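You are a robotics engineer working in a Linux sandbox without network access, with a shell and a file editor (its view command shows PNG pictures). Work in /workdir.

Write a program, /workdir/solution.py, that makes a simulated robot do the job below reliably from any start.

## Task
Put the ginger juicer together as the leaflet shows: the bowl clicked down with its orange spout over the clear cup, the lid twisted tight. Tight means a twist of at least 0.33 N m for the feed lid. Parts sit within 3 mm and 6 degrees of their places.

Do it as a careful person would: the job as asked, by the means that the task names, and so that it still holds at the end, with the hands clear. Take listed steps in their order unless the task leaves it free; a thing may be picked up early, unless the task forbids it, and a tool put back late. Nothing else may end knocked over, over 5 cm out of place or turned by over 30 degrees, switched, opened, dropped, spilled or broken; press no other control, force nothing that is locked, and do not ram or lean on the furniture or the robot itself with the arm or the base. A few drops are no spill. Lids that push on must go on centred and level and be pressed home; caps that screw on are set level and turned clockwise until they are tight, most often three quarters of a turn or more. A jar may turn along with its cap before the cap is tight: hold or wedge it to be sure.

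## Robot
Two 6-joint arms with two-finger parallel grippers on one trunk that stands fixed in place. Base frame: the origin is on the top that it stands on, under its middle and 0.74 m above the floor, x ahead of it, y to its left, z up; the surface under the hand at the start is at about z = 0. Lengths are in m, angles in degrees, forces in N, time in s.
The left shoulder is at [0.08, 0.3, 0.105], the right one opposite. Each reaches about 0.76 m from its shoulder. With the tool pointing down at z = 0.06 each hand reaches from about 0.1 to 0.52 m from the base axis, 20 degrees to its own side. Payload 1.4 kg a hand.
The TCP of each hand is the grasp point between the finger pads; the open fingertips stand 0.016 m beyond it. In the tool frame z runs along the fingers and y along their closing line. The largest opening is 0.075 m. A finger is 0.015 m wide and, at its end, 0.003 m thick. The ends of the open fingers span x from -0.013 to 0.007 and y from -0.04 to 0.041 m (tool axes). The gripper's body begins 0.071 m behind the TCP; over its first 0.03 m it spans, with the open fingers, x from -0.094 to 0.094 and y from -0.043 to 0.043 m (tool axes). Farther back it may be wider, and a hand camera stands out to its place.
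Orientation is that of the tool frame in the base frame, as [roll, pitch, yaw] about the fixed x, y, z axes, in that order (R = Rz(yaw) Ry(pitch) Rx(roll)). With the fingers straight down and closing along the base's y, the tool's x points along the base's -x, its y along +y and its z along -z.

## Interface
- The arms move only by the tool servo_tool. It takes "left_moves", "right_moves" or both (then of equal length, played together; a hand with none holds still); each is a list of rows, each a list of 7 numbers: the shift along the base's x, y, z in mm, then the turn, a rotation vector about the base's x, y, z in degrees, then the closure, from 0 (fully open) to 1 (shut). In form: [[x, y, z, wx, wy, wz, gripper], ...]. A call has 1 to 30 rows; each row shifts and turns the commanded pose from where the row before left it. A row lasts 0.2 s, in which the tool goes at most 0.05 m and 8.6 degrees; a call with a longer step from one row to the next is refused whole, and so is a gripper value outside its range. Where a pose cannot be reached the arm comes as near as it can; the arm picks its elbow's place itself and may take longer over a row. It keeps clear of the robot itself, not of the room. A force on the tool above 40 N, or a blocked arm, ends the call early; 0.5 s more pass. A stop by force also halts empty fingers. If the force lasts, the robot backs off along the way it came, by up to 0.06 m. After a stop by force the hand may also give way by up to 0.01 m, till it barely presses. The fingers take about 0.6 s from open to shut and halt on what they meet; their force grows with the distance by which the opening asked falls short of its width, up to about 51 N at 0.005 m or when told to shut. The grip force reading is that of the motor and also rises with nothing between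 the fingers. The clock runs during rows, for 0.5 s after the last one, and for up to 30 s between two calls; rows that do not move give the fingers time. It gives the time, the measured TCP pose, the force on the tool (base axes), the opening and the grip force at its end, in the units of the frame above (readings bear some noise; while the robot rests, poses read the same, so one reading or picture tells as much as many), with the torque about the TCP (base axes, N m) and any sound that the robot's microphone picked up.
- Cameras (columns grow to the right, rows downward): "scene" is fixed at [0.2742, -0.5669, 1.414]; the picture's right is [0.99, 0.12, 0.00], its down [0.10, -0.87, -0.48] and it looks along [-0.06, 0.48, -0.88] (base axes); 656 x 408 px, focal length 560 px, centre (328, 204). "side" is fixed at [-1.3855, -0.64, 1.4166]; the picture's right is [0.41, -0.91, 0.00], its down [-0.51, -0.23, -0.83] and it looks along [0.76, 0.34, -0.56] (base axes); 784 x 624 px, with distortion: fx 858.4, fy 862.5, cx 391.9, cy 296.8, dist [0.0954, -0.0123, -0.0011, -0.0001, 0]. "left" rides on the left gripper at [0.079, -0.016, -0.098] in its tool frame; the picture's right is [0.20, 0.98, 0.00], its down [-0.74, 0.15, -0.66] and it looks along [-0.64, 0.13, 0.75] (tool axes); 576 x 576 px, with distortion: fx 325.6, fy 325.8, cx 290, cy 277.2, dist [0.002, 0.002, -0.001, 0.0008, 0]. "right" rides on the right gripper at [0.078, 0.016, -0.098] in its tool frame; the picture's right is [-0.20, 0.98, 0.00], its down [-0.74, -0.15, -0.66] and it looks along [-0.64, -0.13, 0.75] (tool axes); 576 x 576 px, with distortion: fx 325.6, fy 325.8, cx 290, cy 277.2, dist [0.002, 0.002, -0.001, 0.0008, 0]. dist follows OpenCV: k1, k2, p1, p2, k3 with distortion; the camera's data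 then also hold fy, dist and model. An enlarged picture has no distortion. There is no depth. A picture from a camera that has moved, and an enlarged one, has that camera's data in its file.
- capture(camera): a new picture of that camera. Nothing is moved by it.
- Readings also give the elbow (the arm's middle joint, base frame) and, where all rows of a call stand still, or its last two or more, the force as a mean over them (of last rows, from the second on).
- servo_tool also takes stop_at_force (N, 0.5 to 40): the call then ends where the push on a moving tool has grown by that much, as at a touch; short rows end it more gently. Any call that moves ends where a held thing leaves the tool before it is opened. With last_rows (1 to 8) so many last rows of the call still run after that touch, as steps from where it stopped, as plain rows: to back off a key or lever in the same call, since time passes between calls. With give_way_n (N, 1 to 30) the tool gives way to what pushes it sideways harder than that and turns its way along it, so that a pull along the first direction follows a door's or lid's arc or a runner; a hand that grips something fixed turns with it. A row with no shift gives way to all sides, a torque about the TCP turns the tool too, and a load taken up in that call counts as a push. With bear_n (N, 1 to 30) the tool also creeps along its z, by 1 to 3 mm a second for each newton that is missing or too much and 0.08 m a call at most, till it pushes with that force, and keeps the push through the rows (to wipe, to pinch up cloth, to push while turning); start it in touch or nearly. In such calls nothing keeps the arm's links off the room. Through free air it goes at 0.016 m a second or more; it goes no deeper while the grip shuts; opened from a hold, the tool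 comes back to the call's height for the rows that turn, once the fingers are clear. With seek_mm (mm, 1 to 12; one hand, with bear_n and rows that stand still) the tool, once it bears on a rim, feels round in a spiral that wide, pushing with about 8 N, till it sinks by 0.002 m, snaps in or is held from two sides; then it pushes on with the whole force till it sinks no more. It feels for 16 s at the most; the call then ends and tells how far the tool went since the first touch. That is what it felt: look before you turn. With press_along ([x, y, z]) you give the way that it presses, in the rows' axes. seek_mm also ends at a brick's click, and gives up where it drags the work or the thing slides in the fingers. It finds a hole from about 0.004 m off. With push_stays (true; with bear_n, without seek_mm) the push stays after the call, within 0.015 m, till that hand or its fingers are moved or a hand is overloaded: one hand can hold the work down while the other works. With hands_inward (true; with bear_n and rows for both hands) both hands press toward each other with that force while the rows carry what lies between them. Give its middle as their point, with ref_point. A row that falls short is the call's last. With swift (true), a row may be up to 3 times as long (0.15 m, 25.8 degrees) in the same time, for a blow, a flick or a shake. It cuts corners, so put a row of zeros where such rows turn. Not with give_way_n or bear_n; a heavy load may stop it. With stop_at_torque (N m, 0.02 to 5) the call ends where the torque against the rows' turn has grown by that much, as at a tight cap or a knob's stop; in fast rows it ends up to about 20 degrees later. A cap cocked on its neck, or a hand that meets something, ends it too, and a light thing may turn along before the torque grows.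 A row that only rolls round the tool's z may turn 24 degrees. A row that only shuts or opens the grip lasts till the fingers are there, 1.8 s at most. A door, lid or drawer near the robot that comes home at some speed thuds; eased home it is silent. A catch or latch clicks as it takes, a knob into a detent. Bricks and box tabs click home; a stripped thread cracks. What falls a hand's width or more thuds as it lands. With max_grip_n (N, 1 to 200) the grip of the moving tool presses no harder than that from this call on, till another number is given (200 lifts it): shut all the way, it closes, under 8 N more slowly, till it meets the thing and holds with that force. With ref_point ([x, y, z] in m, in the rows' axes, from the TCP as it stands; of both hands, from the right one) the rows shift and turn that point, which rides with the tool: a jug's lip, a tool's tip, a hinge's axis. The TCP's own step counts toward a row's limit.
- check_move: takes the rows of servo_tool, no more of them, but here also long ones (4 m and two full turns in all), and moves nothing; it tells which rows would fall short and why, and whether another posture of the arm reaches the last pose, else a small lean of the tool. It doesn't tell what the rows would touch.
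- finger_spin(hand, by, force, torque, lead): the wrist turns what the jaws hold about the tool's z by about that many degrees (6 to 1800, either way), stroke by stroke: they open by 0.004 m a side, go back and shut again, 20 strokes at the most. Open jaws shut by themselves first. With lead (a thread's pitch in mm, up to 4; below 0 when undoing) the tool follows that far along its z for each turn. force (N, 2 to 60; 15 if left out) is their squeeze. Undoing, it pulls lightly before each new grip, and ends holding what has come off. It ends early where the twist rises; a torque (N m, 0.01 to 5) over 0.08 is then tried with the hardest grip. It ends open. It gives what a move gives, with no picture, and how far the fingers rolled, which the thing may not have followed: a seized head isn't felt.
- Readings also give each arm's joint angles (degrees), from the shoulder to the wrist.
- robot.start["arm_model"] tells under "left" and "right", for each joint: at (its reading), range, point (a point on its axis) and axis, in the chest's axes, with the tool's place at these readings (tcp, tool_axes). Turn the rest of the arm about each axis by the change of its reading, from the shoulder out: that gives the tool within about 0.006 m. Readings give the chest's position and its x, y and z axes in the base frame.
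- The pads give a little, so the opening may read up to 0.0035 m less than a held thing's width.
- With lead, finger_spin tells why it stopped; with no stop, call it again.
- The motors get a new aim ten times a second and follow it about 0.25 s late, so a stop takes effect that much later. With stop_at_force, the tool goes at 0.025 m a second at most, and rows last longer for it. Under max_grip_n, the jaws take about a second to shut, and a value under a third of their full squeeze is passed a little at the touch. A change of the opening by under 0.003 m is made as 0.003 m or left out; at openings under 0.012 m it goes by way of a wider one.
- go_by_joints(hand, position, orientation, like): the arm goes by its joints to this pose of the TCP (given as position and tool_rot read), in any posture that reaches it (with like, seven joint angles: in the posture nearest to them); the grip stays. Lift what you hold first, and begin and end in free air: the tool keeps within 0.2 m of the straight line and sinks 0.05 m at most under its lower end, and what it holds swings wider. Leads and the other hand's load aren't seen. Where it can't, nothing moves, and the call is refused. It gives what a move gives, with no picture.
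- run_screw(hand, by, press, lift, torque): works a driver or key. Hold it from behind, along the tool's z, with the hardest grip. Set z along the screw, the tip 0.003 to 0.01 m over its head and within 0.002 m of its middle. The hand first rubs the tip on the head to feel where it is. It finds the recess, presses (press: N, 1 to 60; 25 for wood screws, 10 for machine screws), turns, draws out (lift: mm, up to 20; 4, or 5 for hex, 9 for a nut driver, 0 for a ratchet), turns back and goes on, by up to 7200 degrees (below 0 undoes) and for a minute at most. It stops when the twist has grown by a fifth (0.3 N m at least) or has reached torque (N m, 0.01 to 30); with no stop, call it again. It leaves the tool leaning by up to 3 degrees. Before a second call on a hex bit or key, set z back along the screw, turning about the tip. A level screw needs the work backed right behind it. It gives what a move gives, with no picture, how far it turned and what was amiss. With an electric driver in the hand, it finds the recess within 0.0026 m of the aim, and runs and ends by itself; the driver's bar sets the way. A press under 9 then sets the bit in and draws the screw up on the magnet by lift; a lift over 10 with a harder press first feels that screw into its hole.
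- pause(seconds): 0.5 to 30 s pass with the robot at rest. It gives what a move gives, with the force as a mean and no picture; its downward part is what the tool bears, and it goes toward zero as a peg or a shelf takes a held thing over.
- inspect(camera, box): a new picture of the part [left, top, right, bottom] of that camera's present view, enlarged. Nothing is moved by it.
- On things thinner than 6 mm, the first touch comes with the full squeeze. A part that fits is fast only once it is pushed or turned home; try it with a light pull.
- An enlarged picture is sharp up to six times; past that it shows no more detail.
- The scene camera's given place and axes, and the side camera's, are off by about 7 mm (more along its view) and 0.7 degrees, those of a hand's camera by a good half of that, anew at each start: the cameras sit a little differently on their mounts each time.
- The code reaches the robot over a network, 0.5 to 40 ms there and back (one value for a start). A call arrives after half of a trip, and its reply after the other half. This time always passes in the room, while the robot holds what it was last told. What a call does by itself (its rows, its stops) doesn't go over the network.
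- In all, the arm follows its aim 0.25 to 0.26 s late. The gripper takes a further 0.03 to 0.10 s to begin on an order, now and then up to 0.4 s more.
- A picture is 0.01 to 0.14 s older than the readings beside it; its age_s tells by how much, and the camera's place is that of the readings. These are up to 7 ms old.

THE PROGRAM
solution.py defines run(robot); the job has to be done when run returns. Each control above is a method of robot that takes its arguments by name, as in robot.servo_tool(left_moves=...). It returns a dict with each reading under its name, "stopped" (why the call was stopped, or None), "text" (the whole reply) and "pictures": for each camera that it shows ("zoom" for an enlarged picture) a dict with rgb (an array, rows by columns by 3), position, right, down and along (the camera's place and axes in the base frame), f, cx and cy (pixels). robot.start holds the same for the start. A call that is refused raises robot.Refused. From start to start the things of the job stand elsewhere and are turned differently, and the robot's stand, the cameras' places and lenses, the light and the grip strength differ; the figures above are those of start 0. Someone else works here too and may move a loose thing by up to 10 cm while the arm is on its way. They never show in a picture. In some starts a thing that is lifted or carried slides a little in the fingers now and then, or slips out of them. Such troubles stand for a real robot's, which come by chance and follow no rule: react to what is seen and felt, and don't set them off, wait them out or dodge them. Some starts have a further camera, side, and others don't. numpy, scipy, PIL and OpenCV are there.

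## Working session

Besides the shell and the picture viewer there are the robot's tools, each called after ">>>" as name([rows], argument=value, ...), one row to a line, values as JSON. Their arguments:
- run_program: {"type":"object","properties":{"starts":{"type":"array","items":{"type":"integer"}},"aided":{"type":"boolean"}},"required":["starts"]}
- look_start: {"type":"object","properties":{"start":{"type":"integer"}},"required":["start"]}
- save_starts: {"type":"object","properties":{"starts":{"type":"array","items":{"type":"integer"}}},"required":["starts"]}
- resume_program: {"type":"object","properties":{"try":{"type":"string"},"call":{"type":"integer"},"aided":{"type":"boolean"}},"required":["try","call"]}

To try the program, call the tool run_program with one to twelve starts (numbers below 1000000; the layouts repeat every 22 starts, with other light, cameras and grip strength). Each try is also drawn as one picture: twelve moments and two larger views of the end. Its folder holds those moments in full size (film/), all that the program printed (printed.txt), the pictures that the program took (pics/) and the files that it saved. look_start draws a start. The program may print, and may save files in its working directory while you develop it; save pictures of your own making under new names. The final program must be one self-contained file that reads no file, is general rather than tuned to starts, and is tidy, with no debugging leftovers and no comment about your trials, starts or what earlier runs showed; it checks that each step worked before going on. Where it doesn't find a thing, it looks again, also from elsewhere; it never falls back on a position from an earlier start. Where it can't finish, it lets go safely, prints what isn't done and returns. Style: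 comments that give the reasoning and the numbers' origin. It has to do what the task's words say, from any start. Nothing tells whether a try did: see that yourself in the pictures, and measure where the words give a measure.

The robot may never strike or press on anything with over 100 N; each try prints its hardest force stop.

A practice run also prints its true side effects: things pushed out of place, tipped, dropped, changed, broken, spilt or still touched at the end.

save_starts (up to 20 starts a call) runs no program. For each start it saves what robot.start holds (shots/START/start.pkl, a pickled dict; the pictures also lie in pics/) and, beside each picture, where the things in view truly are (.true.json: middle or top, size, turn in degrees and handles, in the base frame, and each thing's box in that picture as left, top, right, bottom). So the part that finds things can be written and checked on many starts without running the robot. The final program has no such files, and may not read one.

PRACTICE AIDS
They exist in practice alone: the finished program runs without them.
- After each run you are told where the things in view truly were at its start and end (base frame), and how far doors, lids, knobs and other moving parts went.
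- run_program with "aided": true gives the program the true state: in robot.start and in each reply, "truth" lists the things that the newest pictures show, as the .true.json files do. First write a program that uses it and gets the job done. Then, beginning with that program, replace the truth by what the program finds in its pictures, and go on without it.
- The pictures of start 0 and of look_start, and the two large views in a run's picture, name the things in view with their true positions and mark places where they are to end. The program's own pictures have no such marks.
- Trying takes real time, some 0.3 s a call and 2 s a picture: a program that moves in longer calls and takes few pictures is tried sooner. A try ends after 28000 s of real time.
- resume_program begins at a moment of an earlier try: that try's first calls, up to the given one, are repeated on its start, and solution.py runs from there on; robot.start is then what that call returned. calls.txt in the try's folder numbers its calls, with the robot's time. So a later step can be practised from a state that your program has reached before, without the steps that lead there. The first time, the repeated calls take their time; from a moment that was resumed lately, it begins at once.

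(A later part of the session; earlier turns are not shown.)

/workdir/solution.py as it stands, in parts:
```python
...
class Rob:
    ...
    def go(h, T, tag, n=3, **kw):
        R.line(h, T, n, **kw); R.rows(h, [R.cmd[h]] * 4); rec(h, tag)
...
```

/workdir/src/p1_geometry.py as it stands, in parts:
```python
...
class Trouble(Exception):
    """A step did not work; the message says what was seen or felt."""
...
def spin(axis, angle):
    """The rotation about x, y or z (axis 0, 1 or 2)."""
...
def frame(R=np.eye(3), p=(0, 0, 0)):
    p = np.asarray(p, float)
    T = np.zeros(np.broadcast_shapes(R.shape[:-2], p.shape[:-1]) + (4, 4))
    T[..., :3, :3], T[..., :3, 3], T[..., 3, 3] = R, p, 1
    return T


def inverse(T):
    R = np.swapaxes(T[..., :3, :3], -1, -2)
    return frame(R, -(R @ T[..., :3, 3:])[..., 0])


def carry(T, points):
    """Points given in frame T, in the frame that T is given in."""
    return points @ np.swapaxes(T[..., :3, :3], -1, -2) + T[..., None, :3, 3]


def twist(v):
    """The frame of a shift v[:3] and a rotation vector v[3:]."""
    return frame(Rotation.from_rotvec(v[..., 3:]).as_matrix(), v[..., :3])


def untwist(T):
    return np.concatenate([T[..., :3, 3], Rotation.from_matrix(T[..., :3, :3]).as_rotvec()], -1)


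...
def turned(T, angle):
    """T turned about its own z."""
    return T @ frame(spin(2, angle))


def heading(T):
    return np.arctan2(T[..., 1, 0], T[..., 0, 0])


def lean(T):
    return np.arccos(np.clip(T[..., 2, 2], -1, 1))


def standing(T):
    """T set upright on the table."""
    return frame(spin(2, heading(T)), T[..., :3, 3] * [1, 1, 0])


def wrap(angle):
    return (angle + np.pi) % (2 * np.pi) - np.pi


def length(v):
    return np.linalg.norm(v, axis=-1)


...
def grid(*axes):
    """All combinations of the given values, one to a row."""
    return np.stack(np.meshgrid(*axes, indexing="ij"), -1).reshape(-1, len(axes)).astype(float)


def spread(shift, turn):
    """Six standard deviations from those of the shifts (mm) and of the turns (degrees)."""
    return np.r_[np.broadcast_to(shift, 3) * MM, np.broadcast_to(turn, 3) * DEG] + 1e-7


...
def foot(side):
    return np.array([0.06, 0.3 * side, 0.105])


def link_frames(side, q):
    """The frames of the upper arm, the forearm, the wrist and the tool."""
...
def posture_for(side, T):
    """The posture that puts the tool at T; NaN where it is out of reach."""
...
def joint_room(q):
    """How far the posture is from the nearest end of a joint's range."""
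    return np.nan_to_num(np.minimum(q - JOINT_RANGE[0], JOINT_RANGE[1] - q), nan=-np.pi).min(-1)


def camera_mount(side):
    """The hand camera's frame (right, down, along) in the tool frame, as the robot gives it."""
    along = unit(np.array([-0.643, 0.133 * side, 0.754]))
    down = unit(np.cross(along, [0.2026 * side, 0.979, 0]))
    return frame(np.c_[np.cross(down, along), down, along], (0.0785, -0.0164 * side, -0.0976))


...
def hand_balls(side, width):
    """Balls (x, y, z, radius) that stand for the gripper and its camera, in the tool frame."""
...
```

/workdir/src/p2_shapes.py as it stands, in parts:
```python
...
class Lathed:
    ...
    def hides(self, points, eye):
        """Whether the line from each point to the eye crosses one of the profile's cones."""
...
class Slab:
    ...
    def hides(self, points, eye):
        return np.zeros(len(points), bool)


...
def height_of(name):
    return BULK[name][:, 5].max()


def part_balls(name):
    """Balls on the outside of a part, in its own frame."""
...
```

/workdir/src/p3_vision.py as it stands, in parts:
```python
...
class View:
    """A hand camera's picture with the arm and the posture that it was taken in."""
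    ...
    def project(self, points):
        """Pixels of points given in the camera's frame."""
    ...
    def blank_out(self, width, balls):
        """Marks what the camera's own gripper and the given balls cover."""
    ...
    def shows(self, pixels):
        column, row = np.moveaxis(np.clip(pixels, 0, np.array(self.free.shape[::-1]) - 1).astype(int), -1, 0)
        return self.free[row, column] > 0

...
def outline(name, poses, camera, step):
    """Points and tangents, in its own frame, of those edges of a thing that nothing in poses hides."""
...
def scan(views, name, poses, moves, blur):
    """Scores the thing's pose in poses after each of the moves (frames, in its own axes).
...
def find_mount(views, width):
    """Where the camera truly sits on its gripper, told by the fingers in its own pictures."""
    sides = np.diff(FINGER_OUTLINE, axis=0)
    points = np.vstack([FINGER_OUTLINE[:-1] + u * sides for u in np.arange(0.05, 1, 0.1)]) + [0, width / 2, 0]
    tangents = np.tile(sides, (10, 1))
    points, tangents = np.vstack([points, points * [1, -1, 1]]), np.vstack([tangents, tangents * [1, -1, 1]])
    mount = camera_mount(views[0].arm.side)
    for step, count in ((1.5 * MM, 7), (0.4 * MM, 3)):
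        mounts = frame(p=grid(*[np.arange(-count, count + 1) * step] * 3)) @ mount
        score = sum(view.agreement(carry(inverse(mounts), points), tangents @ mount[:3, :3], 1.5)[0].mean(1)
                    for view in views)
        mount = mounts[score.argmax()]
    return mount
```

```bash
cd /workdir/src; cat > p4_arm.py <<'EOF'


# ---------------------------------------------------------------------------------------------
# An arm: where it truly is, and how to make its soft joints go somewhere
# ---------------------------------------------------------------------------------------------

# Each joint is a spring from its reading to its command. The rates (N m/rad) come from pressing
# on the table; SLACK is how far friction lets a joint trail its command.
STIFFNESS = np.array([80, 80, 80, 10, 10, 10])
SLACK = np.array([0.33, 0.70, 0.80, 0.85, 0.62, 0.52]) * DEG
# The arm model's unknowns and their usual sizes: six joint zeros, the gripper's seat, the foot's seat.
ERROR_SIZES = np.r_[np.array([1.5, 1.5, 1.5, 3, 3, 3]) * DEG, spread(4, 0.5), spread(8, 1.0)]


class Arm:
    def __init__(self, robot, name):
        self.robot, self.name, self.side = robot, name, 1 if name == "left" else -1
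        self.errors = np.zeros(len(ERROR_SIZES))
        self.mount = camera_mount(self.side)
        self.read(robot.start)
        self.command = self.q.copy()
        self.closure, self.grip_force = 0.0, 200
        self.held, self.grip = None, None  # the name of the part in the hand, its frame in the tool's
        self.lead = np.array([-SLACK, SLACK])  # command less reading while a joint runs down or up

    def read(self, reply):
        # The tool's pose is given with finer figures than the joints are.
        R = Rotation.from_euler("xyz", reply[self.name + "_tool_rot"], degrees=True).as_matrix()
        self.q = posture_for(self.side, frame(R, reply[self.name + "_position"]))
        self.width = reply[self.name + "_width"]

    def seats(self):
        at_foot = frame(p=foot(self.side))
        return at_foot @ twist(self.errors[12:]) @ inverse(at_foot), twist(self.errors[6:12])

    def links(self, q):
        under, beyond = self.seats()
        *arm, tool = (under @ T for T in link_frames(self.side, q + self.errors[:6]))
        return *arm, tool @ beyond

    def tool(self, q=None):
        return self.links(self.q if q is None else q)[-1]

    def camera(self, q=None):
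        return self.tool(q) @ self.mount

    def posture(self, tool):
        """The readings at which the tool truly is at this frame."""
        under, beyond = self.seats()
        return posture_for(self.side, inverse(under) @ tool @ inverse(beyond)) - self.errors[:6]

    def balls(self, q, hand):
        """The centres and radii of the links' balls, then of the given ones of the hand."""
        groups = (*LINK_BALLS, hand)
        centres = np.concatenate([carry(T, balls[:, :3]) for T, balls in zip(self.links(q), groups)], -2)
        return centres, np.concatenate([balls[:, 3] for balls in groups])

    def hand(self, width=None, held=None, grip=None):
        """The balls of the gripper and of what it holds: as they are, unless told otherwise."""
        if width is None:
            width, held, grip = self.width, self.held, self.grip
        balls = hand_balls(self.side, width)
        if held:
            load = part_balls(held)
            balls = np.vstack([balls, np.c_[carry(grip, load[:, :3]), load[:, 3]]])
        return balls

    def bend(self, q, force, point):
        """How far the commands must lie beyond q for the hand to push with force at point (tool frame)."""
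        moved = carry(self.tool(q[..., None, :] + 1e-4 * np.eye(7, 6)), point[None])[..., 0, :]
        return (moved[..., :6, :] - moved[..., 6:, :]) @ force / 1e-4 / STIFFNESS

    def play(self, commands, rest=0, pace=1.0, **options):
        """Runs through commanded postures, then stands for `rest` rows of 0.2 s."""
        path = [self.command]
        for goal in commands:
            probe = link_frames(self.side, np.linspace(path[-1], goal, 11))[-1]
            rate = 10 * untwist(inverse(probe[:-1]) @ probe[1:])
            # 30 mm and 6 degrees a row are two thirds of what is allowed.
            count = max(length(rate[:, :3]).max() / (30 * MM), length(rate[:, 3:]).max() / (6 * DEG)) / pace
            path += list(np.linspace(path[-1], goal, int(count) + 2)[1:])
        path = np.array(path + [path[-1]] * rest)
        T = link_frames(self.side, path)[-1]
        turns = Rotation.from_matrix(T[1:, :3, :3] @ np.swapaxes(T[:-1, :3, :3], 1, 2)).as_rotvec()
        rows = np.c_[np.diff(T[:, :3, 3], axis=0) / MM, turns / DEG, np.full(len(turns), self.closure)]
        for first in range(0, len(rows), 30):
            reply = self.robot.servo_tool(**{self.name + "_moves": rows[first:first + 30].tolist()},
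                                          max_grip_n=self.grip_force, **options)
            self.read(reply)
            self.command = path[min(first + 30, len(rows))]
            if reply["stopped"]:
                self.command = self.q.copy()  # a stop sets the command to where the arm is
                raise Trouble(f"the {self.name} arm was stopped: {reply['stopped']}")
        return reply

    def glide(self, postures, push=0.0, learn=True, rest=4):
        """Follows postures closely by commanding each joint ahead by its friction and its load.

        push (N) is a further downward force at the held part's axis, or at the fingertips.
        """
        path = np.vstack([self.q, postures])
        steps = np.diff(path, axis=0)
        # A joint with next to nothing to do is left stuck in the middle of its slack.
        way = np.sign(steps) * (abs(path[-1] - path[0]) + abs(steps) > 0.12 * DEG)
        lead = np.where(way == 0, self.lead.mean(0), np.where(way > 0, self.lead[1], self.lead[0]))
        point = self.grip[:3, 3] if self.held else np.array([0, 0, FINGER[0, 0]])
        weight = WEIGHT[self.held] if self.held else 0.0
        lead = lead + self.bend(path[1:], (weight - push) * UP, point)
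        # The first row only takes up the slack, so that all joints set off together.
        self.play(np.vstack([path[0] + lead[0], path[1:] + lead]), rest)
        if learn:
            # A joint stops 0.2 degrees to either side by chance, so only part of a miss is learnt.
            miss = np.clip(path[-1] - self.q, -0.7 * DEG, 0.7 * DEG) * (abs(path[-1] - path[0]) > 0.4 * DEG)
            self.lead += miss * np.where([way[-1] < 0, way[-1] > 0], 0.35, 0.15)

    def line(self, goal, step=8 * MM):
        """Postures along the straight way to a tool frame."""
        start = self.tool()
        way = untwist(inverse(start) @ goal)
        count = int(max(length(way[:3]) / step, length(way[3:]) / (3 * DEG))) + 1
        postures = self.posture(start @ twist(np.outer(np.arange(1, count + 1) / count, way)))
        if (joint_room(postures) < -2 * DEG).any():
            raise Trouble(f"the {self.name} arm cannot go straight to {goal[:3, 3].round(3)}")
        return postures

    def open_to(self, width):
        self.closure = float(np.clip(1 - width / FULL_WIDTH, 0, 1))
        self.play([], rest=6)

    def shut(self, force):
        self.closure, self.grip_force = 1.0, force
        self.play([], rest=9)


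# ---------------------------------------------------------------------------------------------
# Keeping clear
# ---------------------------------------------------------------------------------------------

# The robot's own stand: the camera mast, and each arm's foot.
STAND = np.array([(0, 0, 0, 52, 0, 60), (-15, 0, 0, 40, 0, 900),
                  (60, 300, 0, 48, 0, 130), (60, -300, 0, 48, 0, 130)]) * MM
# The loose things are at most 0.10 m tall. Travel stays above that, so that it does not matter
# if someone has moved one; only straight ways up and down go lower.
DECK = 0.10
TRAVEL_MARGIN = 15 * MM


class Room:
    """What one arm has to keep clear of."""

    def __init__(self, arm, other, poses, floor=0.0):
        self.arm, self.floor, self.leaflet = arm, floor, poses.get("leaflet")
        self.tubes = np.vstack([STAND] + [self.placed(BULK[name], T) for name, T in poses.items() if name in BULK])
        self.others = np.zeros((0, 3)), np.zeros(0)
        if other:
            self.add(other, other.q, other.hand())

    @staticmethod
    def placed(tubes, T):
        return np.c_[carry(T, tubes[:, :3] * [1, 1, 0])[:, :2], tubes[:, 2:4], tubes[:, 4:] + T[2, 3]]

    def add(self, other, q, hand):
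        """Adds the other arm in a posture; its small balls are thinned out and grown to match."""
        centres, radii = other.balls(q, hand)
        _, kept = np.unique(np.c_[np.round(centres / (25 * MM)), radii], axis=0, return_index=True)
        self.others = (np.vstack([self.others[0], centres[kept]]),
                       np.r_[self.others[1], np.maximum(radii[kept], 12 * MM)])

    def distance(self, points, tubes):
        across = np.hypot(points[..., None, 0] - tubes[:, 0], points[..., None, 1] - tubes[:, 1])
        across = np.maximum(across - tubes[:, 3], np.where(tubes[:, 2] > 0, tubes[:, 2] - across, -1))
        along = np.maximum(points[..., None, 2] - tubes[:, 5], tubes[:, 4] - points[..., None, 2])
        outside = np.hypot(np.maximum(across, 0), np.maximum(along, 0))
        return (outside + np.minimum(np.maximum(across, along), 0)).min(-1)

    def distance_to_leaflet(self, points):
        """The leaflet is a tent. Until it is found, all that is far out and as low counts as one."""
        height = LEAFLET_SLOPE * MM * np.cos(LEAFLET_LEAN)
        if self.leaflet is None:
            return np.maximum(0.48 - points[..., 0], points[..., 2] - height)
        x, y, z = np.moveaxis(carry(inverse(self.leaflet), points), -1, 0)
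        return np.maximum(np.maximum(z * np.sin(LEAFLET_LEAN) - x * np.cos(LEAFLET_LEAN), z - height),
                          abs(y) - LEAFLET_WIDTH * MM / 2)

    @staticmethod
    def distance_to_balls(points, centres, radii):
        squares = ((points ** 2).sum(-1)[..., None] + (centres ** 2).sum(-1)[..., None, :]
                   - 2 * points @ np.swapaxes(centres, -1, -2))
        return (np.sqrt(np.maximum(squares, 0)) - radii).min(-1, initial=1.0)

    def clearance(self, postures, hand):
        """The least gap in each of the postures; negative where it is out of the joints' range."""
        gaps = np.full(len(postures), -1.0)
        valid = np.flatnonzero(joint_room(postures) > -2 * DEG)
        upper = len(LINK_BALLS[0])
        for chunk in np.array_split(valid, len(valid) // 100 + 1):
            centres, radii = self.arm.balls(postures[chunk], hand)
            gap = np.minimum(self.distance_to_balls(centres, *self.others) - 10 * MM, self.distance_to_leaflet(centres))
            # The upper arm's first two balls stand on the foot, which they cannot run into.
            free = centres[:, 2:]
            gap[:, 2:] = np.minimum(gap[:, 2:], np.minimum(self.distance(free, self.tubes), free[..., 2] - self.floor))
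            own = self.distance_to_balls(centres[:, -len(hand):], centres[:, :upper + 2], radii[:upper + 2])
            gap[:, -len(hand):] = np.minimum(gap[:, -len(hand):], own)
            gaps[chunk] = (gap - radii).min(-1)
        return gaps

    def route(self, goal, rng):
        """Waypoints from the arm's posture to goal: two random trees that grow toward each other."""
        arm, hand = self.arm, self.arm.hand()
        ends = np.array([arm.q, goal])
        margin = min(TRAVEL_MARGIN, self.clearance(ends, hand).min() - 2 * MM)

        def farthest(start, end):
            """The last posture before anything is in the way, and whether that is the end."""
            way = np.linspace(start, end, int(abs(end - start).max() / (1.5 * DEG)) + 2)
            good = self.clearance(way, hand) > margin
            if arm.held:
                good &= lean(arm.tool(way) @ arm.grip) < 25 * DEG
            return (end, True) if good.all() else (way[max(good.argmin() - 3, 0)], False)

        trees = [[[ends[0]]], [[ends[1]]]]  # each node is kept as the whole way from its root
        target = goal
        for count in range(600):
            near = [min(tree, key=lambda way: length(way[-1] - target)) for tree in trees]
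            reached = [farthest(way[-1], target) for way in near]
            if all(done for _, done in reached):
                way = near[0] + [target] + near[1][::-1]
                waypoints, at = [], 0
                while at < len(way) - 1:
                    at = next(k for k in range(len(way) - 1, at, -1) if k == at + 1 or farthest(way[at], way[k])[1])
                    waypoints.append(way[at])
                return np.array(waypoints)
            for tree, way, (q, _) in zip(trees, near, reached):
                tree.append(way + [q])
            target = self.random_posture(ends, hand, min(0.3 + count / 60, 2.0), margin, rng)
        raise Trouble(f"no free way for the {arm.name} arm")

    def random_posture(self, ends, hand, boldness, margin, rng):
        arm = self.arm
        q = ends[0] + rng.random((30, 1)) * (ends[1] - ends[0]) + rng.normal(size=(30, 6)) * 20 * DEG * boldness
        if arm.held:
            part = arm.tool(q) @ arm.grip
            q = arm.posture(frame(spin(2, heading(part)), part[:, :3, 3]) @ inverse(arm.grip))
        q = q[(joint_room(q) > 3 * DEG) & (self.clearance(q, hand) > margin)]
        return q[0] if len(q) else ends[1]
EOF
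cat > p5_scene.py <<'EOF'


# ---------------------------------------------------------------------------------------------
# Finding the things
# ---------------------------------------------------------------------------------------------

TABLE = np.array([(0.0, -0.55), (0.58, 0.55)])  # the part of the top that the hands reach
ON_TABLE = spread((10, 10, 0.3), (0, 0, 0))     # how a round thing on the table may differ from a guess
WEIGHT = {"juice cup": 0, "pulp cup": 0, "bowl": 0, "cage": 0, "strainer": 0, "auger": 0, "lid": 0, "pusher": 0}
PARTS = list(WEIGHT)


def candidates(views, name, area, count, heights=(0,), yaws=(0,), blur=2.5 * MM):
    """The likeliest upright poses of a thing within an area of the table."""
    # Within a tile of 0.1 m the thing's outline hardly changes, so it is worked out once a tile.
    moves = frame(p=grid(*[np.arange(-0.05, 0.05, 2 * blur)] * 2, heights))
    tiles = np.ceil((area[1] - area[0]) / 0.1 - 1e-6).astype(int)
    found, scores = [], []
    for i, j, yaw in grid(*(np.arange(n) - (n - 1) / 2 for n in tiles), yaws):
        tile = frame(p=[*(area.mean(0) + 0.1 * np.array([i, j])), 0])
        rotation = frame(spin(2, yaw))
        score = scan(views, name, {name: tile @ rotation}, inverse(rotation) @ moves @ rotation, blur)
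        best = np.argsort(-score)[:40]
        found.append(tile @ moves[best] @ rotation)
        scores.append(score[best])
    found, scores, kept = np.concatenate(found), np.concatenate(scores), []
    while len(kept) < count and scores.max() > 0:
        kept.append(found[scores.argmax()])
        scores[length(found[:, :2, 3] - kept[-1][:2, 3]) < 20 * MM] = 0
    return kept


def around(point, reach):
    return np.array([point[:2] - reach, point[:2] + reach])


def sight_base(view, area):
    """The base's frame in the camera's, with its information matrix, from one picture; or None.

    The camera may be off by 6 degrees, so the base may seem to float and to lean. First its round
    motor is sought, then its turn and lean about the collar.
    """
    collar = frame(p=(0, 0, 0.12))
    leans = collar @ twist(np.c_[np.zeros((75, 3)), grid(*[np.arange(-6, 7, 3)] * 2, [-3, 0, 3]) * DEG]) @ inverse(collar)
    fits = []
    for motor in candidates([view], "motor", area, 3, heights=np.arange(-30, 31, 15) * MM, blur=3 * MM):
        poses = turned(motor, np.arange(0, 180, 9) * DEG)
        scores = np.array([scan([view], "base", {"base": pose}, leans, 4 * MM) for pose in poses])
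        k, m = np.unravel_index(scores.argmax(), scores.shape)
        result = fit([view], {"base": poses[k] @ leans[m]}, {"base": spread(30, 6)}, reach=8 * MM, camera_spread=spread(0, 0))
        fits.append(fit([view], result.poses, {"base": spread(30, 6)}, reach=3 * MM, camera_spread=spread(0, 0)))
    best = max(fits, key=lambda f: f.support["base"] * min(f.seen["base"], 0.6), default=None)
    if best is None or best.support["base"] < 0.42 or best.seen["base"] < 0.5:
        return None
    return inverse(view.camera) @ best.poses["base"], best.information["base"]


def calibrate(arms, sightings):
    """Fits the arms' errors and the base's place to all sightings; returns the base and the misfits.

    The base looks the same after half a turn, so each sighting is taken the nearer way round.
    """
    first = standing(sightings[0][0].camera @ sightings[0][1])
    terms = []
    for view, relative, information in sightings:
        half = frame(spin(2, np.pi * (abs(wrap(heading(view.camera @ relative) - heading(first))) > np.pi / 2)))
        covariance = np.linalg.inv(information) + np.diag(spread(1.0, 0.15) ** 2)
        terms.append((view, inverse(relative), half, np.linalg.inv(np.linalg.cholesky(covariance))))

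    def misfits(x):
        for arm, errors in zip(arms, x[3:].reshape(2, -1)):
            arm.errors = errors * ERROR_SIZES
        base = first @ frame(spin(2, x[2] * DEG), (x[0] * MM, x[1] * MM, 0))
        return base, np.array([whiten @ untwist(back @ inverse(view.camera) @ base @ half)
                               for view, back, half, whiten in terms])

    def residuals(x):
        misfit = misfits(x)[1]
        # A false sighting must not drag the rest along.
        return np.r_[(misfit / (1 + length(misfit)[:, None] ** 2 / 25) ** 0.25).ravel(), x[:3] / 1000, x[3:]]

    start = np.r_[0, 0, 0, np.concatenate([arm.errors / ERROR_SIZES for arm in arms])]
    base, misfit = misfits(least_squares(residuals, start, max_nfev=25).x)
    return base, length(misfit)
EOF
cat > p6_cell.py <<'EOF'


# ---------------------------------------------------------------------------------------------
# The two arms at work
# ---------------------------------------------------------------------------------------------

def tool_axes(azimuth, tilt):
    """Fingers down, swung by tilt toward the azimuth; they close level, the camera is on the low side."""
    return spin(2, azimuth) @ spin(1, np.pi - tilt)


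class Cell:
    def __init__(self, robot):
        self.robot = robot
        self.arms = [Arm(robot, "left"), Arm(robot, "right")]
        self.poses = {}
        self.rng = np.random.default_rng(0)

    def other(self, arm):
        return self.arms[arm is self.arms[0]]

    def room(self, arm, floor=None, without=()):
        """Until the base is found, the arms stay above its height."""
        if floor is None:
            floor = DECK if "base" in self.poses else height_of("base") + 10 * MM
        poses = {name: T for name, T in self.poses.items() if name != arm.held and name not in without}
        return Room(arm, self.other(arm), poses, floor)

    def travel(self, arm, goal):
        """Goes to a posture by a free way, and creeps the last degrees so as to get there exactly."""
        waypoints = np.vstack([arm.q, self.room(arm).route(goal, self.rng)])
        last = waypoints[-1] - waypoints[-2]
        waypoints[-1] -= last * min(1.0, 2 * DEG / max(abs(last).max(), 1e-6))
        arm.play(waypoints[1:], pace=0.7 if arm.held else 1.0)
        arm.glide([goal], learn=False)
        if abs(arm.q - goal).max() > 5 * DEG:
            raise Trouble(f"the {arm.name} arm did not get where it was sent")

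    def park(self, arm):
        """Out of the way: high, near its own foot, pointing outward."""
        goal = arm.posture(frame(tool_axes(35 * DEG * arm.side, 50 * DEG), (0.24, 0.43 * arm.side, 0.30)))
        if abs(arm.q - goal).max() > 5 * DEG:
            self.travel(arm, goal)

    def picture(self, arm, point=None, radius=None):
        """The hand camera's whole view, or an enlargement of a ball of this radius about a point."""
        if point is None:
            picture = self.robot.capture(camera=arm.name)["pictures"][arm.name]
        else:
            local = carry(inverse(arm.camera()), point[None])[0]
            size = arm.window.free.shape[0]
            half = np.clip(arm.window.focal[0] * radius * length(local) / local[2] ** 2, size / 8, size / 2)
            middle = np.clip(arm.window.project(local), half, size - half)
            box = np.r_[middle - half, middle + half].astype(int).tolist()
            picture = self.robot.inspect(camera=arm.name, box=box)["pictures"]["zoom"]
        view, other = View(picture, arm), self.other(arm)
        own = np.column_stack(arm.balls(arm.q, np.zeros((0, 4))))[:len(LINK_BALLS[0])]
        view.blank_out(arm.width, np.vstack([own, np.column_stack(other.balls(other.q, other.hand(other.width)))]))
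        return view

    def viewpoints(self, arm, target, distances, elevations):
        """Postures in which the camera has the target in the part of its picture above the fingers."""
        steps = np.arange(0, 360, 15) * DEG
        azimuth, elevation, distance, roll = grid(steps, np.multiply(elevations, DEG), distances, steps).T
        R = spin(2, azimuth) @ spin(1, np.pi / 2 + elevation) @ spin(2, roll)
        cameras = frame(R @ spin(0, -24 * DEG), target - distance[:, None] * R[:, :, 2])
        postures = arm.posture(cameras @ inverse(arm.mount))
        return postures[joint_room(postures) > 8 * DEG]

    def in_sight(self, arm, postures, points):
        """For each posture, which of the points are in the picture and not behind the fingers."""
        local = carry(inverse(arm.camera(postures)), points)
        return arm.window.shows(arm.window.project(local)) & (local[..., 2] > 0.05)

    def go_to_best(self, arm, postures, merit, room=None):
        """Goes to the free posture of the highest merit, a long way there counting against it."""
        order = np.argsort(length(postures - arm.q) / (360 * DEG) - merit)[:600]
        free = order[(room or self.room(arm)).clearance(postures[order], arm.hand()) > TRAVEL_MARGIN + 10 * MM]
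        if len(free) == 0:
            raise Trouble(f"no place for the {arm.name} camera to look from")
        self.travel(arm, postures[free[0]])

    def look_over(self, arm, target, views):
        """One more picture of the table toward target, unlike the earlier ones and of what they missed."""
        postures = self.viewpoints(arm, target, (0.3, 0.38, 0.46), (30, 42, 54, 66, 78))
        cells, covered = self.coverage(views)
        far = length(arm.camera(postures)[:, None, :3, 3] - cells)
        gain = (self.in_sight(arm, postures, cells) * (far < 0.65)) @ 0.4 ** covered
        novelty = np.min([np.full(len(postures), 70 * DEG)] + [length(postures - view.q) for view in views
                                                              if view.arm is arm], axis=0)
        self.go_to_best(arm, postures, gain / max(gain.max(initial=0), 1) + novelty / (50 * DEG))
        views.append(self.picture(arm))
        return views[-1]

    def coverage(self, views):
        """Points over the table, and in how many of the views each shows well."""
        cells = grid(*(np.arange(low + 0.03, high, 0.05) for low, high in TABLE.T), [0.04])
        cells = cells[Room.distance(cells, STAND) > 30 * MM]
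        if "base" in self.poses:
            cells = cells[length(cells - self.poses["base"][:3, 3]) > 0.1]
        covered = np.zeros(len(cells))
        for view in views:
            local = carry(inverse(view.camera), cells)
            shown = view.shows(view.project(local)) & (length(local) < 0.65)
            if "base" in self.poses:
                near = carry(inverse(self.poses["base"]), np.vstack([cells, view.camera[:3, 3]]))
                shown &= ~MOTOR.hides(near[:-1], near[-1])
            covered += shown
        return cells, covered

    def survey(self):
        """Lifts the hands, learns the arms' errors from the base and looks over the whole table."""
        views, sightings = [], []
        for arm in self.arms:
            arm.window = View(self.robot.start["pictures"][arm.name], arm)
            arm.blank = arm.window.blank_out(FULL_WIDTH, np.zeros((0, 4)))
            # The hands start low. They can only rise if the fingers swing outward as they go.
            start = arm.tool()[:3, 3]
            arm.play(arm.line(frame(tool_axes(0, 25 * DEG), (start[0] - 0.04, start[1], 0.25))))
        for arm in self.arms:
            self.park(self.other(arm))
            own = []
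            for y in np.array([0.05, 0.2, -0.15, 0.0, 0.35, -0.3]) * arm.side:
                target = self.poses["base"][:3, 3] if "base" in self.poses else np.array([0.3, y, 0])
                own.append(self.look_over(arm, target + 0.06 * UP, views))
                arm.mount = find_mount([arm.window] + own, FULL_WIDTH)
                sighting = sight_base(own[-1], around(target, 0.1) if "base" in self.poses else TABLE)
                if sighting:
                    sightings.append((own[-1], *sighting))
                    self.poses["base"], _ = calibrate(self.arms, sightings)
                    break
            else:
                raise Trouble("the base is not to be seen")
            for _ in range(6):
                target = self.poses["base"][:3, 3]
                view = self.look_over(arm, target + 0.06 * UP, views)
                sighting = sight_base(view, around(target, 0.05))
                if sighting:
                    sightings.append((view, *sighting))
                    self.poses["base"], misfits = calibrate(self.arms, sightings)
            for _ in range(3):
                cells, covered = self.coverage(views)
                mine = cells[:, 1] * arm.side > 0
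                need = np.exp(-(length(cells[:, None] - cells) / 0.12) ** 2) @ (mine * 0.4 ** covered)
                self.look_over(arm, cells[need.argmax()], views)
        print(len(sightings), misfits.round(1), self.poses["base"][:3, 3], heading(self.poses["base"]) / DEG)
        self.views, self.sightings = views, sightings
EOF
sed -i 's/    def distance(self, points, tubes):/    @staticmethod\n    def distance(points, tubes):/' p4_arm.py
cat > dev_survey.py <<'EOF'


def run(robot):
    import pickle, time
    np.set_printoptions(precision=3, suppress=True, linewidth=200)
    cell = Cell(robot); log = []
    real = Cell.picture
    class Spy:
        def __init__(s): s.start = robot.start
        def __getattr__(s, k): return getattr(robot, k)
        def capture(s, **k):
            r = robot.capture(**k)
            log.append((k['camera'], r['pictures'][k['camera']], [(a.q.copy(), a.width) for a in cell.arms])); return r
    cell.robot = Spy()
    t = time.process_time()
    try:
        cell.survey()
    finally:
        pickle.dump(dict(log=log, start={k: v for k, v in robot.start.items()}, errors=[a.errors for a in cell.arms], mounts=[a.mount for a in cell.arms], poses=cell.poses), open('survey.pkl', 'wb'))
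    print('cpu', time.process_time() - t)
    for a in cell.arms: print(a.errors / np.r_[[DEG] * 6, [MM] * 3, [DEG] * 3, [MM] * 3, [DEG] * 3], (a.mount - camera_mount(a.side))[:3, 3] / MM)
    print(np.bincount(cell.coverage(cell.views)[1].astype(int)))
EOF
cat > build.sh <<'EOF'
#!/bin/sh
cd /workdir/src; cat p[0-9]*.py "$@" > ../solution.py; python3 -c "import ast,sys; ast.parse(open('../solution.py').read())"
EOF
chmod +x build.sh; ./build.sh dev_survey.py
cat > t1.py <<'EOF'
import sys,pickle,time; sys.path.insert(0,'/workdir')
from solution import *
np.set_printoptions(precision=3, suppress=True, linewidth=200)
class Fake:
    def __init__(s,start): s.start=start
# offline check on the earlier views
for st in (3,9):
    S=pickle.load(open(f'/workdir/shots/{st}/start.pkl','rb')); cell=Cell(Fake(S)); sight=[]
    for arm in cell.arms:
        arm.window=View(S['pictures'][arm.name],arm); t=time.time(); arm.mount=find_mount([arm.window],.075); print((arm.mount-camera_mount(arm.side))[:3,3]*1000,time.time()-t)
    L=pickle.load(open(f'/workdir/runs/005_start{st}/log.pkl','rb'))
    for tag,cam,box,r,state in L[::3]:
        arm=cell.arms[cam=='right']; arm.read(state); v=View(r['pictures'][cam],arm); v.blank_out(.075,np.zeros((0,4)))
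        t=time.time(); s=sight_base(v,TABLE); 
        if s: T=v.camera@s[0]; print(cam,T[:3,3],heading(T)/DEG,lean(T)/DEG,round(time.time()-t,1)); sight.append((v,*s))
        else: print(cam,None)
    t=time.time(); b,m=calibrate(cell.arms,sight); print(b[:3,3],heading(b)/DEG,m,time.time()-t)
EOF
python3 t1.py
```

```text
[ 0.7  0.4 -6.3] 0.11172151565551758
[ 0.7  0.  -6.3] 0.07377481460571289
left [0.328 0.012 0.019] 89.22910070279224 4.131882872213364 1.7
left [ 0.341  0.022 -0.003] 89.60576234675976 3.1195503790796293 1.8
left [0.346 0.026 0.016] 89.72862929948403 6.222184830171147 1.8
left [0.339 0.016 0.019] 89.19855584621955 4.460948993326289 1.9
left [ 0.348  0.044 -0.013] 90.73752565954335 4.986926357447281 2.0
left [0.345 0.035 0.015] 89.99216049568085 4.700337587875973 2.0
right [0.335 0.06  0.009] 88.0673949426881 2.411041869001123 1.7
right [ 0.337  0.052 -0.003] 88.64921375625099 0.19584423181238042 2.0
right [0.33  0.061 0.013] 88.13521559722356 3.5899628217229202 1.9
right [0.328 0.063 0.   ] 89.3024562895895 7.1364066269992685 1.9
right [0.336 0.059 0.01 ] 87.6407228307173 2.6584487908935848 1.8
right [0.338 0.051 0.006] 87.8727349045161 1.2347360943875876 1.6
[0.319 0.043 0.   ] 91.3164471667343 [ 1.56  21.678  8.081  1.097 24.086  3.345  3.616  5.475  2.727 13.375  3.775  2.411] 0.842886209487915
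[-4.9  3.4 11.7] 0.06323051452636719
[-1.1 -1.1  3.3] 0.06489992141723633
left [ 0.337  0.142 -0.   ] 91.31518029135087 3.5157066874479197 1.4
left [ 0.336  0.14  -0.01 ] 89.12034365279652 2.3068607009808404 1.9
left [ 0.34   0.143 -0.01 ] 92.15728043282854 1.1323435468880738 1.7
left None
left [0.336 0.134 0.004] 90.84461608473228 7.224113509008988 2.0
left [ 0.332  0.142 -0.023] 93.11256402666501 2.895774605855168 1.8
right [0.334 0.148 0.002] 89.96664491313835 0.587686947580532 1.9
right [0.333 0.148 0.001] 89.57701563304362 0.40262359032029743 1.6
right None
right [0.334 0.149 0.003] 89.87865895176363 0.6027000658747614 2.0
right [0.332 0.148 0.001] 90.3823348932451 0.3335635360587173 1.6
right [ 0.335  0.144 -0.016] 87.78316105959452 7.238959285922362 1.8
[0.338 0.139 0.   ] 89.91906983532202 [12.2   24.407 10.727 16.162 17.557  1.82   2.651  1.901  1.998 25.03 ] 1.2950379848480225
```

```bash
cd /workdir/src; cat > dv.py <<'EOF'
import sys,pickle,time,glob,json; sys.path.insert(0,'/workdir')
from solution import *
np.set_printoptions(precision=3, suppress=True, linewidth=220)
class Fake:
    def __init__(s,start): s.start=start
def dots(im,uv,c=(255,0,255),r=6):
    for p in uv: cv2.circle(im,(int(p[0]*8),int(p[1]*8)),r,c,-1,cv2.LINE_AA,3)
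def draw(v,poses,names=None,step=0.004,mask=True):
    im=np.ascontiguousarray(v.image[...,::-1].clip(0,255).astype(np.uint8))
    if mask: im[cv2.morphologyEx(v.free,cv2.MORPH_GRADIENT,np.ones((2,2),np.uint8))>0]=(255,128,0)
    for n in names or poses:
        P,_=outline(n,poses,v.camera,step); uv=v.project(carry(inverse(v.camera)@poses[n],P)); dots(im,uv[v.shows(uv)])
    return im
def sheet(ims,cols,path='/tmp/a.png',size=None):
    if size: ims=[cv2.resize(i,(size,size*i.shape[0]//i.shape[1]),interpolation=cv2.INTER_AREA) for i in ims]
    ims=list(ims)
    while len(ims)%cols: ims.append(np.zeros_like(ims[0]))
    cv2.imwrite(path,np.vstack([np.hstack(ims[i:i+cols]) for i in range(0,len(ims),cols)]))
NAMES={'pulp cup':'pulp cup','juice cup':'juice cup','wiper cage':'cage','cone strainer':'strainer','juicer auger':'auger','juicer pusher':'pusher','juicer bowl':'bowl','feed lid':'lid','juicer base':'base','juicer leaflet':'leaflet'}
def truth(start):
    TR={t['name']:t for f in glob.glob(f'/workdir/shots/{start%22}/pics/*.true.json') for t in json.load(open(f))['things']}
    return {NAMES[n]:frame(spin(2,TR[n]['yaw']*DEG),[*TR[n]['centre'][:2],0]) for n in NAMES if n in TR}
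EOF
cat > t2.py <<'EOF'
from dv import *
ims=[]
for st in range(20):
    S=pickle.load(open(f'/workdir/shots/{st}/start.pkl','rb')); cell=Cell(Fake(S)); o=[]
    for arm in cell.arms:
        v=View(S['pictures'][arm.name],arm); arm.mount=find_mount([v],.075); o.append((arm.mount-camera_mount(arm.side))[:3,3]*1000)
        nom=inverse(link_frames(arm.side,arm.q)[-1])@frame(np.c_[S['pictures'][arm.name]['right'],S['pictures'][arm.name]['down'],S['pictures'][arm.name]['along']],S['pictures'][arm.name]['position'])
        o.append(untwist(inverse(camera_mount(arm.side))@nom)/spread(1,1))
        if st in (3,9):
            v.blank_out(.075,np.zeros((0,4))); im=draw(v,{})
            for s in (1,-1): dots(im,v.project(carry(inverse(arm.mount),(FINGER_OUTLINE+[0,.0375,0])*[1,s,1])),r=16)
            ims.append(im)
    print(st,*[x.round(1) for x in o],S['pictures']['left']['f'],S['pictures']['left']['cx'],S['left_width'])
sheet(ims,2)
EOF
python3 t2.py
```

```text
0 [ 0.4  1.1 -1.2] [ 0.1  0.9  0.6  0.1 -0.   0. ] [1.1 0.4 3. ] [ 0.1 -0.6 -0.1  0.1 -0.1  0. ] 325.6 290.0 0.0749
1 [3.  2.6 0.4] [-0.9 -0.1  0.1 -0.1 -0.   0. ] [ 1.1 -1.5  6.8] [ 0.5  0.1 -0.1  0.  -0.   0. ] 325.6 290.0 0.0751
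2 [-1.5 -1.9  2.6] [-0.6  0.2  0.3  0.   0.1 -0. ] [-2.2 -1.1  9.3] [ 0.6 -0.  -0.1  0.   0.1  0.1] 325.6 290.0 0.0749
3 [ 0.7  0.4 -6.3] [ 1.  -0.5  0.2 -0.   0.   0.1] [ 0.7  0.  -6.3] [-0.8 -0.8 -0.1 -0.  -0.   0.1] 325.6 290.0 0.0751
4 [-0.8 -1.5 -0.7] [-1.2 -0.4 -0.3 -0.   0.1  0.1] [ 0.  -2.3 -0.3] [ 0.6 -0.1  0.4  0.   0.1  0.1] 325.6 290.0 0.075
5 [ 4.5 -0.4 -1.5] [ 1.   0.5  0.2 -0.  -0.  -0. ] [-1.5 -1.1  0. ] [-0.2 -0.8 -0.7  0.   0.1  0. ] 325.6 290.0 0.075
6 [-2.6 -1.5  6.7] [-0.3 -0.8 -1.1 -0.   0.1 -0. ] [-1.1 -4.1  4.1] [0.  0.5 0.5 0.  0.1 0.1] 325.6 290.0 0.0751
7 [-4.1  0.4  2.2] [ 1.2 -0.4 -0.4  0.   0.  -0. ] [ 6.   3.4 -2.7] [-0.8  0.4  0.1 -0.   0.  -0.1] 325.6 290.0 0.0751
8 [ 1.5 -1.1 -5.6] [-1.2  0.2  0.2 -0.   0.1  0. ] [ 2.2 -1.9 -0.3] [ 0.8 -0.2 -0.2 -0.   0.1  0.1] 325.6 290.0 0.0751
9 [-4.9  3.4 11.7] [-0.8  0.2  0.4 -0.  -0.   0. ] [-1.1 -1.1  3.3] [ 0.8 -0.6 -0.2  0.  -0.  -0. ] 325.6 290.0 0.075
10 [6.  0.4 0. ] [ 1.4 -0.1 -0.   0.  -0.   0.1] [-5.6  1.9  1.8] [-0.9  0.2  0.3  0.  -0.   0.1] 325.6 290.0 0.0749
11 [-0.8 -2.6  2.7] [-0.4 -0.7 -0.6 -0.   0.1 -0.1] [-7.1  5.6  9. ] [-0.   0.   0.4 -0.   0.1 -0.1] 325.6 290.0 0.0752
12 [-2.6  4.5  4.1] [-0.1  0.7  0.4  0.2 -0.   0. ] [-6.4 -1.1 11.7] [ 0.2 -0.9 -0.6  0.1 -0.1 -0.1] 325.6 290.0 0.075
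13 [ 2.6 -0.4 -1.5] [-0.2 -0.7 -0.8 -0.1 -0.  -0. ] [-1.9  0.  -0.3] [ 0.2  0.5  0.4 -0.1  0.   0.1] 325.6 290.0 0.075
14 [-3.4 -1.5  5.7] [ 1.1  0.5  0.2  0.  -0.  -0. ] [-1.1 -3.   1.1] [-0.6  0.  -0.3  0.  -0.   0. ] 325.6 290.0 0.075
15 [ 5.6 -1.9 -1.5] [-0.8 -0.3 -0.2 -0.1  0.  -0.1] [ 4.9 -1.5 -4.2] [ 0.6  0.3  0.  -0.   0.  -0. ] 325.6 290.0 0.075
16 [0.4 4.5 4.1] [ 0.7  0.7  1.1 -0.  -0.  -0. ] [-3.4 -1.9  7.2] [-0.3 -0.6 -0.5 -0.  -0.1  0.1] 325.6 290.0 0.075
17 [-1.9  1.1  3.8] [-0.4  1.3  1.  -0.1 -0.  -0. ] [ 0.4 -3.7  3.3] [ 0.5 -1.2 -0.6 -0.1 -0.   0. ] 325.6 290.0 0.075
18 [ 0.   1.5 -2.6] [-0.3  0.6  0.5 -0.1  0.  -0.2] [-0.4  0.   2.7] [ 0.  -0.4 -0.2 -0.1  0.1 -0.1] 325.6 290.0 0.075
19 [-5.6  1.1  2.2] [-0.3 -0.8 -0.9  0.   0.  -0. ] [-1.1  3.8  4.8] [ 0.2  0.5  0.7 -0.   0.   0. ] 325.6 290.0 0.0751
```

View /tmp/a.png

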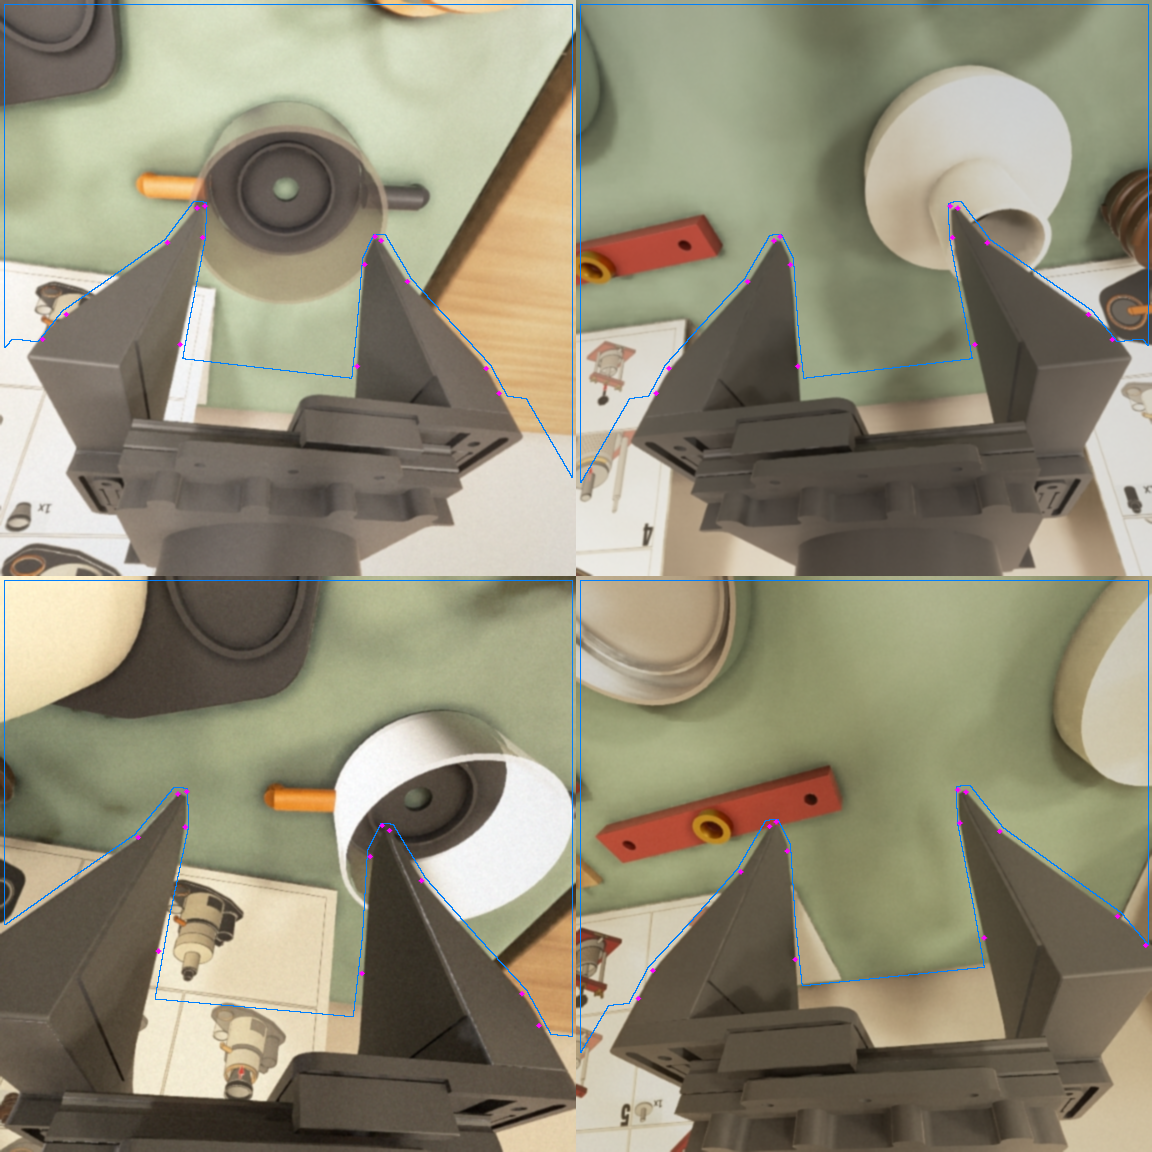

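```bash
cd /workdir/src; python3 - <<'EOF'
import re
s=open('p3_vision.py').read()
s=s.replace('''    for step, count in ((1.5 * MM, 7), (0.4 * MM, 3)):
        mounts = frame(p=grid(*[np.arange(-count, count + 1) * step] * 3)) @ mount
''','''    for step, across, along in ((1.5 * MM, 6, 13), (0.4 * MM, 3, 5)):
        mounts = mount @ frame(p=step * grid(*(np.arange(-n, n + 1) for n in (across, across, along))))
''')
open('p3_vision.py','w').write(s)
EOF
./build.sh dev_survey.py; cat > t1.py <<'EOF'
from dv import *
C=pickle.load(open('../dev/cal.pkl','rb')); ims=[]
for st in (3,9):
    S=pickle.load(open(f'/workdir/shots/{st}/start.pkl','rb')); cell=Cell(Fake(S)); sight=[]; TR=truth(st); CC=[c for c in C if c[0]==st]
    for arm in cell.arms:
        arm.window=View(S['pictures'][arm.name],arm); arm.mount=find_mount([arm.window],.075)
    L=pickle.load(open(f'/workdir/runs/005_start{st}/log.pkl','rb'))
    for (tag,cam,box,r,state),c in list(zip(L,CC))[::3]:
        arm=cell.arms[cam=='right']; arm.read(state); v=View(r['pictures'][cam],arm); v.blank_out(.075,np.zeros((0,4)))
        s=sight_base(v,TABLE)
        if s:
            e=untwist(inverse(TR['base'])@turned(c[4]@s[0],np.pi))/spread(1,1); print(cam,e.round(1),(np.sqrt(np.diag(np.linalg.inv(s[1])))/spread(1,1)).round(1))
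            if length(e)>5: ims.append(draw(v,{'base':v.camera@s[0]})[:330])
        else: print(cam,None); ims.append(draw(v,{'base':v.camera@inverse(c[4])@TR['base']})[:330])
sheet(ims,3)
EOF
python3 t1.py
```

```text
left [ 0.4  0.5 -1.1  0.1  0.2  0.2] [0.3 0.2 0.5 0.1 0.2 0.2]
left None
left [-0.3  0.7 -2.4 -1.6 -1.1 -0.6] [0.2 0.2 0.4 0.1 0.1 0.1]
left [ 0.2  0.9 -1.1  0.   0.1  0.2] [0.2 0.3 0.4 0.1 0.1 0.1]
left [-0.2  0.1 -0.   0.1  0.1  0.1] [0.3 0.3 0.4 0.2 0.1 0.2]
left [ 0.3  0.4 -0.8  0.   0.1  0.1] [0.2 0.2 0.4 0.1 0.1 0.1]
right [-0.6  0.6 -0.9 -0.  -0.  -0.1] [0.2 0.2 0.3 0.1 0.1 0.1]
right [ 0.3  0.5 -8.4 -0.3 -0.9  0.7] [0.2 0.2 0.6 0.1 0.1 0.1]
right [-0.4  0.9 -0.9 -0.   0.   0.1] [0.2 0.3 0.3 0.1 0.1 0.1]
right [ 1.1  1.5 -8.   4.   2.4  0.8] [0.2 0.2 0.5 0.1 0.1 0.1]
right [-0.3  0.5 -0.6  0.  -0.  -0.1] [0.2 0.2 0.3 0.1 0.1 0.1]
right [-0.6  0.6 -0.6  0.  -0.1 -0.3] [0.3 0.2 0.4 0.1 0.2 0.1]
left None
left None
left [ 0.5  1.9 -5.9 -0.2 -0.4  0.5] [0.2 0.2 0.4 0.1 0.1 0.1]
left None
left [ 0.6  1.1 -4.9  4.8 -2.  -0.2] [0.1 0.2 0.3 0.1 0.1 0.1]
left [  5.   -0.5 -17.2   0.8  -4.1   1.1] [0.2 0.2 0.5 0.1 0.1 0.1]
right [-0.1  0.4 -0.6 -0.1  0.   0.1] [0.1 0.2 0.3 0.1 0.1 0.1]
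right [-0.4  0.6 -0.6 -0.  -0.1 -0.2] [0.3 0.2 0.3 0.1 0.1 0.1]
right None
right [-0.2  0.9 -0.9 -0.   0.1  0.2] [0.2 0.3 0.3 0.1 0.1 0.1]
right [-0.2 -0.4 -0.1 -0.2  0.1  0.3] [0.3 0.2 0.3 0.1 0.2 0.2]
right [  2.6   3.7 -16.8  -1.6  -7.2  -2.2] [0.3 0.4 0.6 0.3 0.2 0.2]
```

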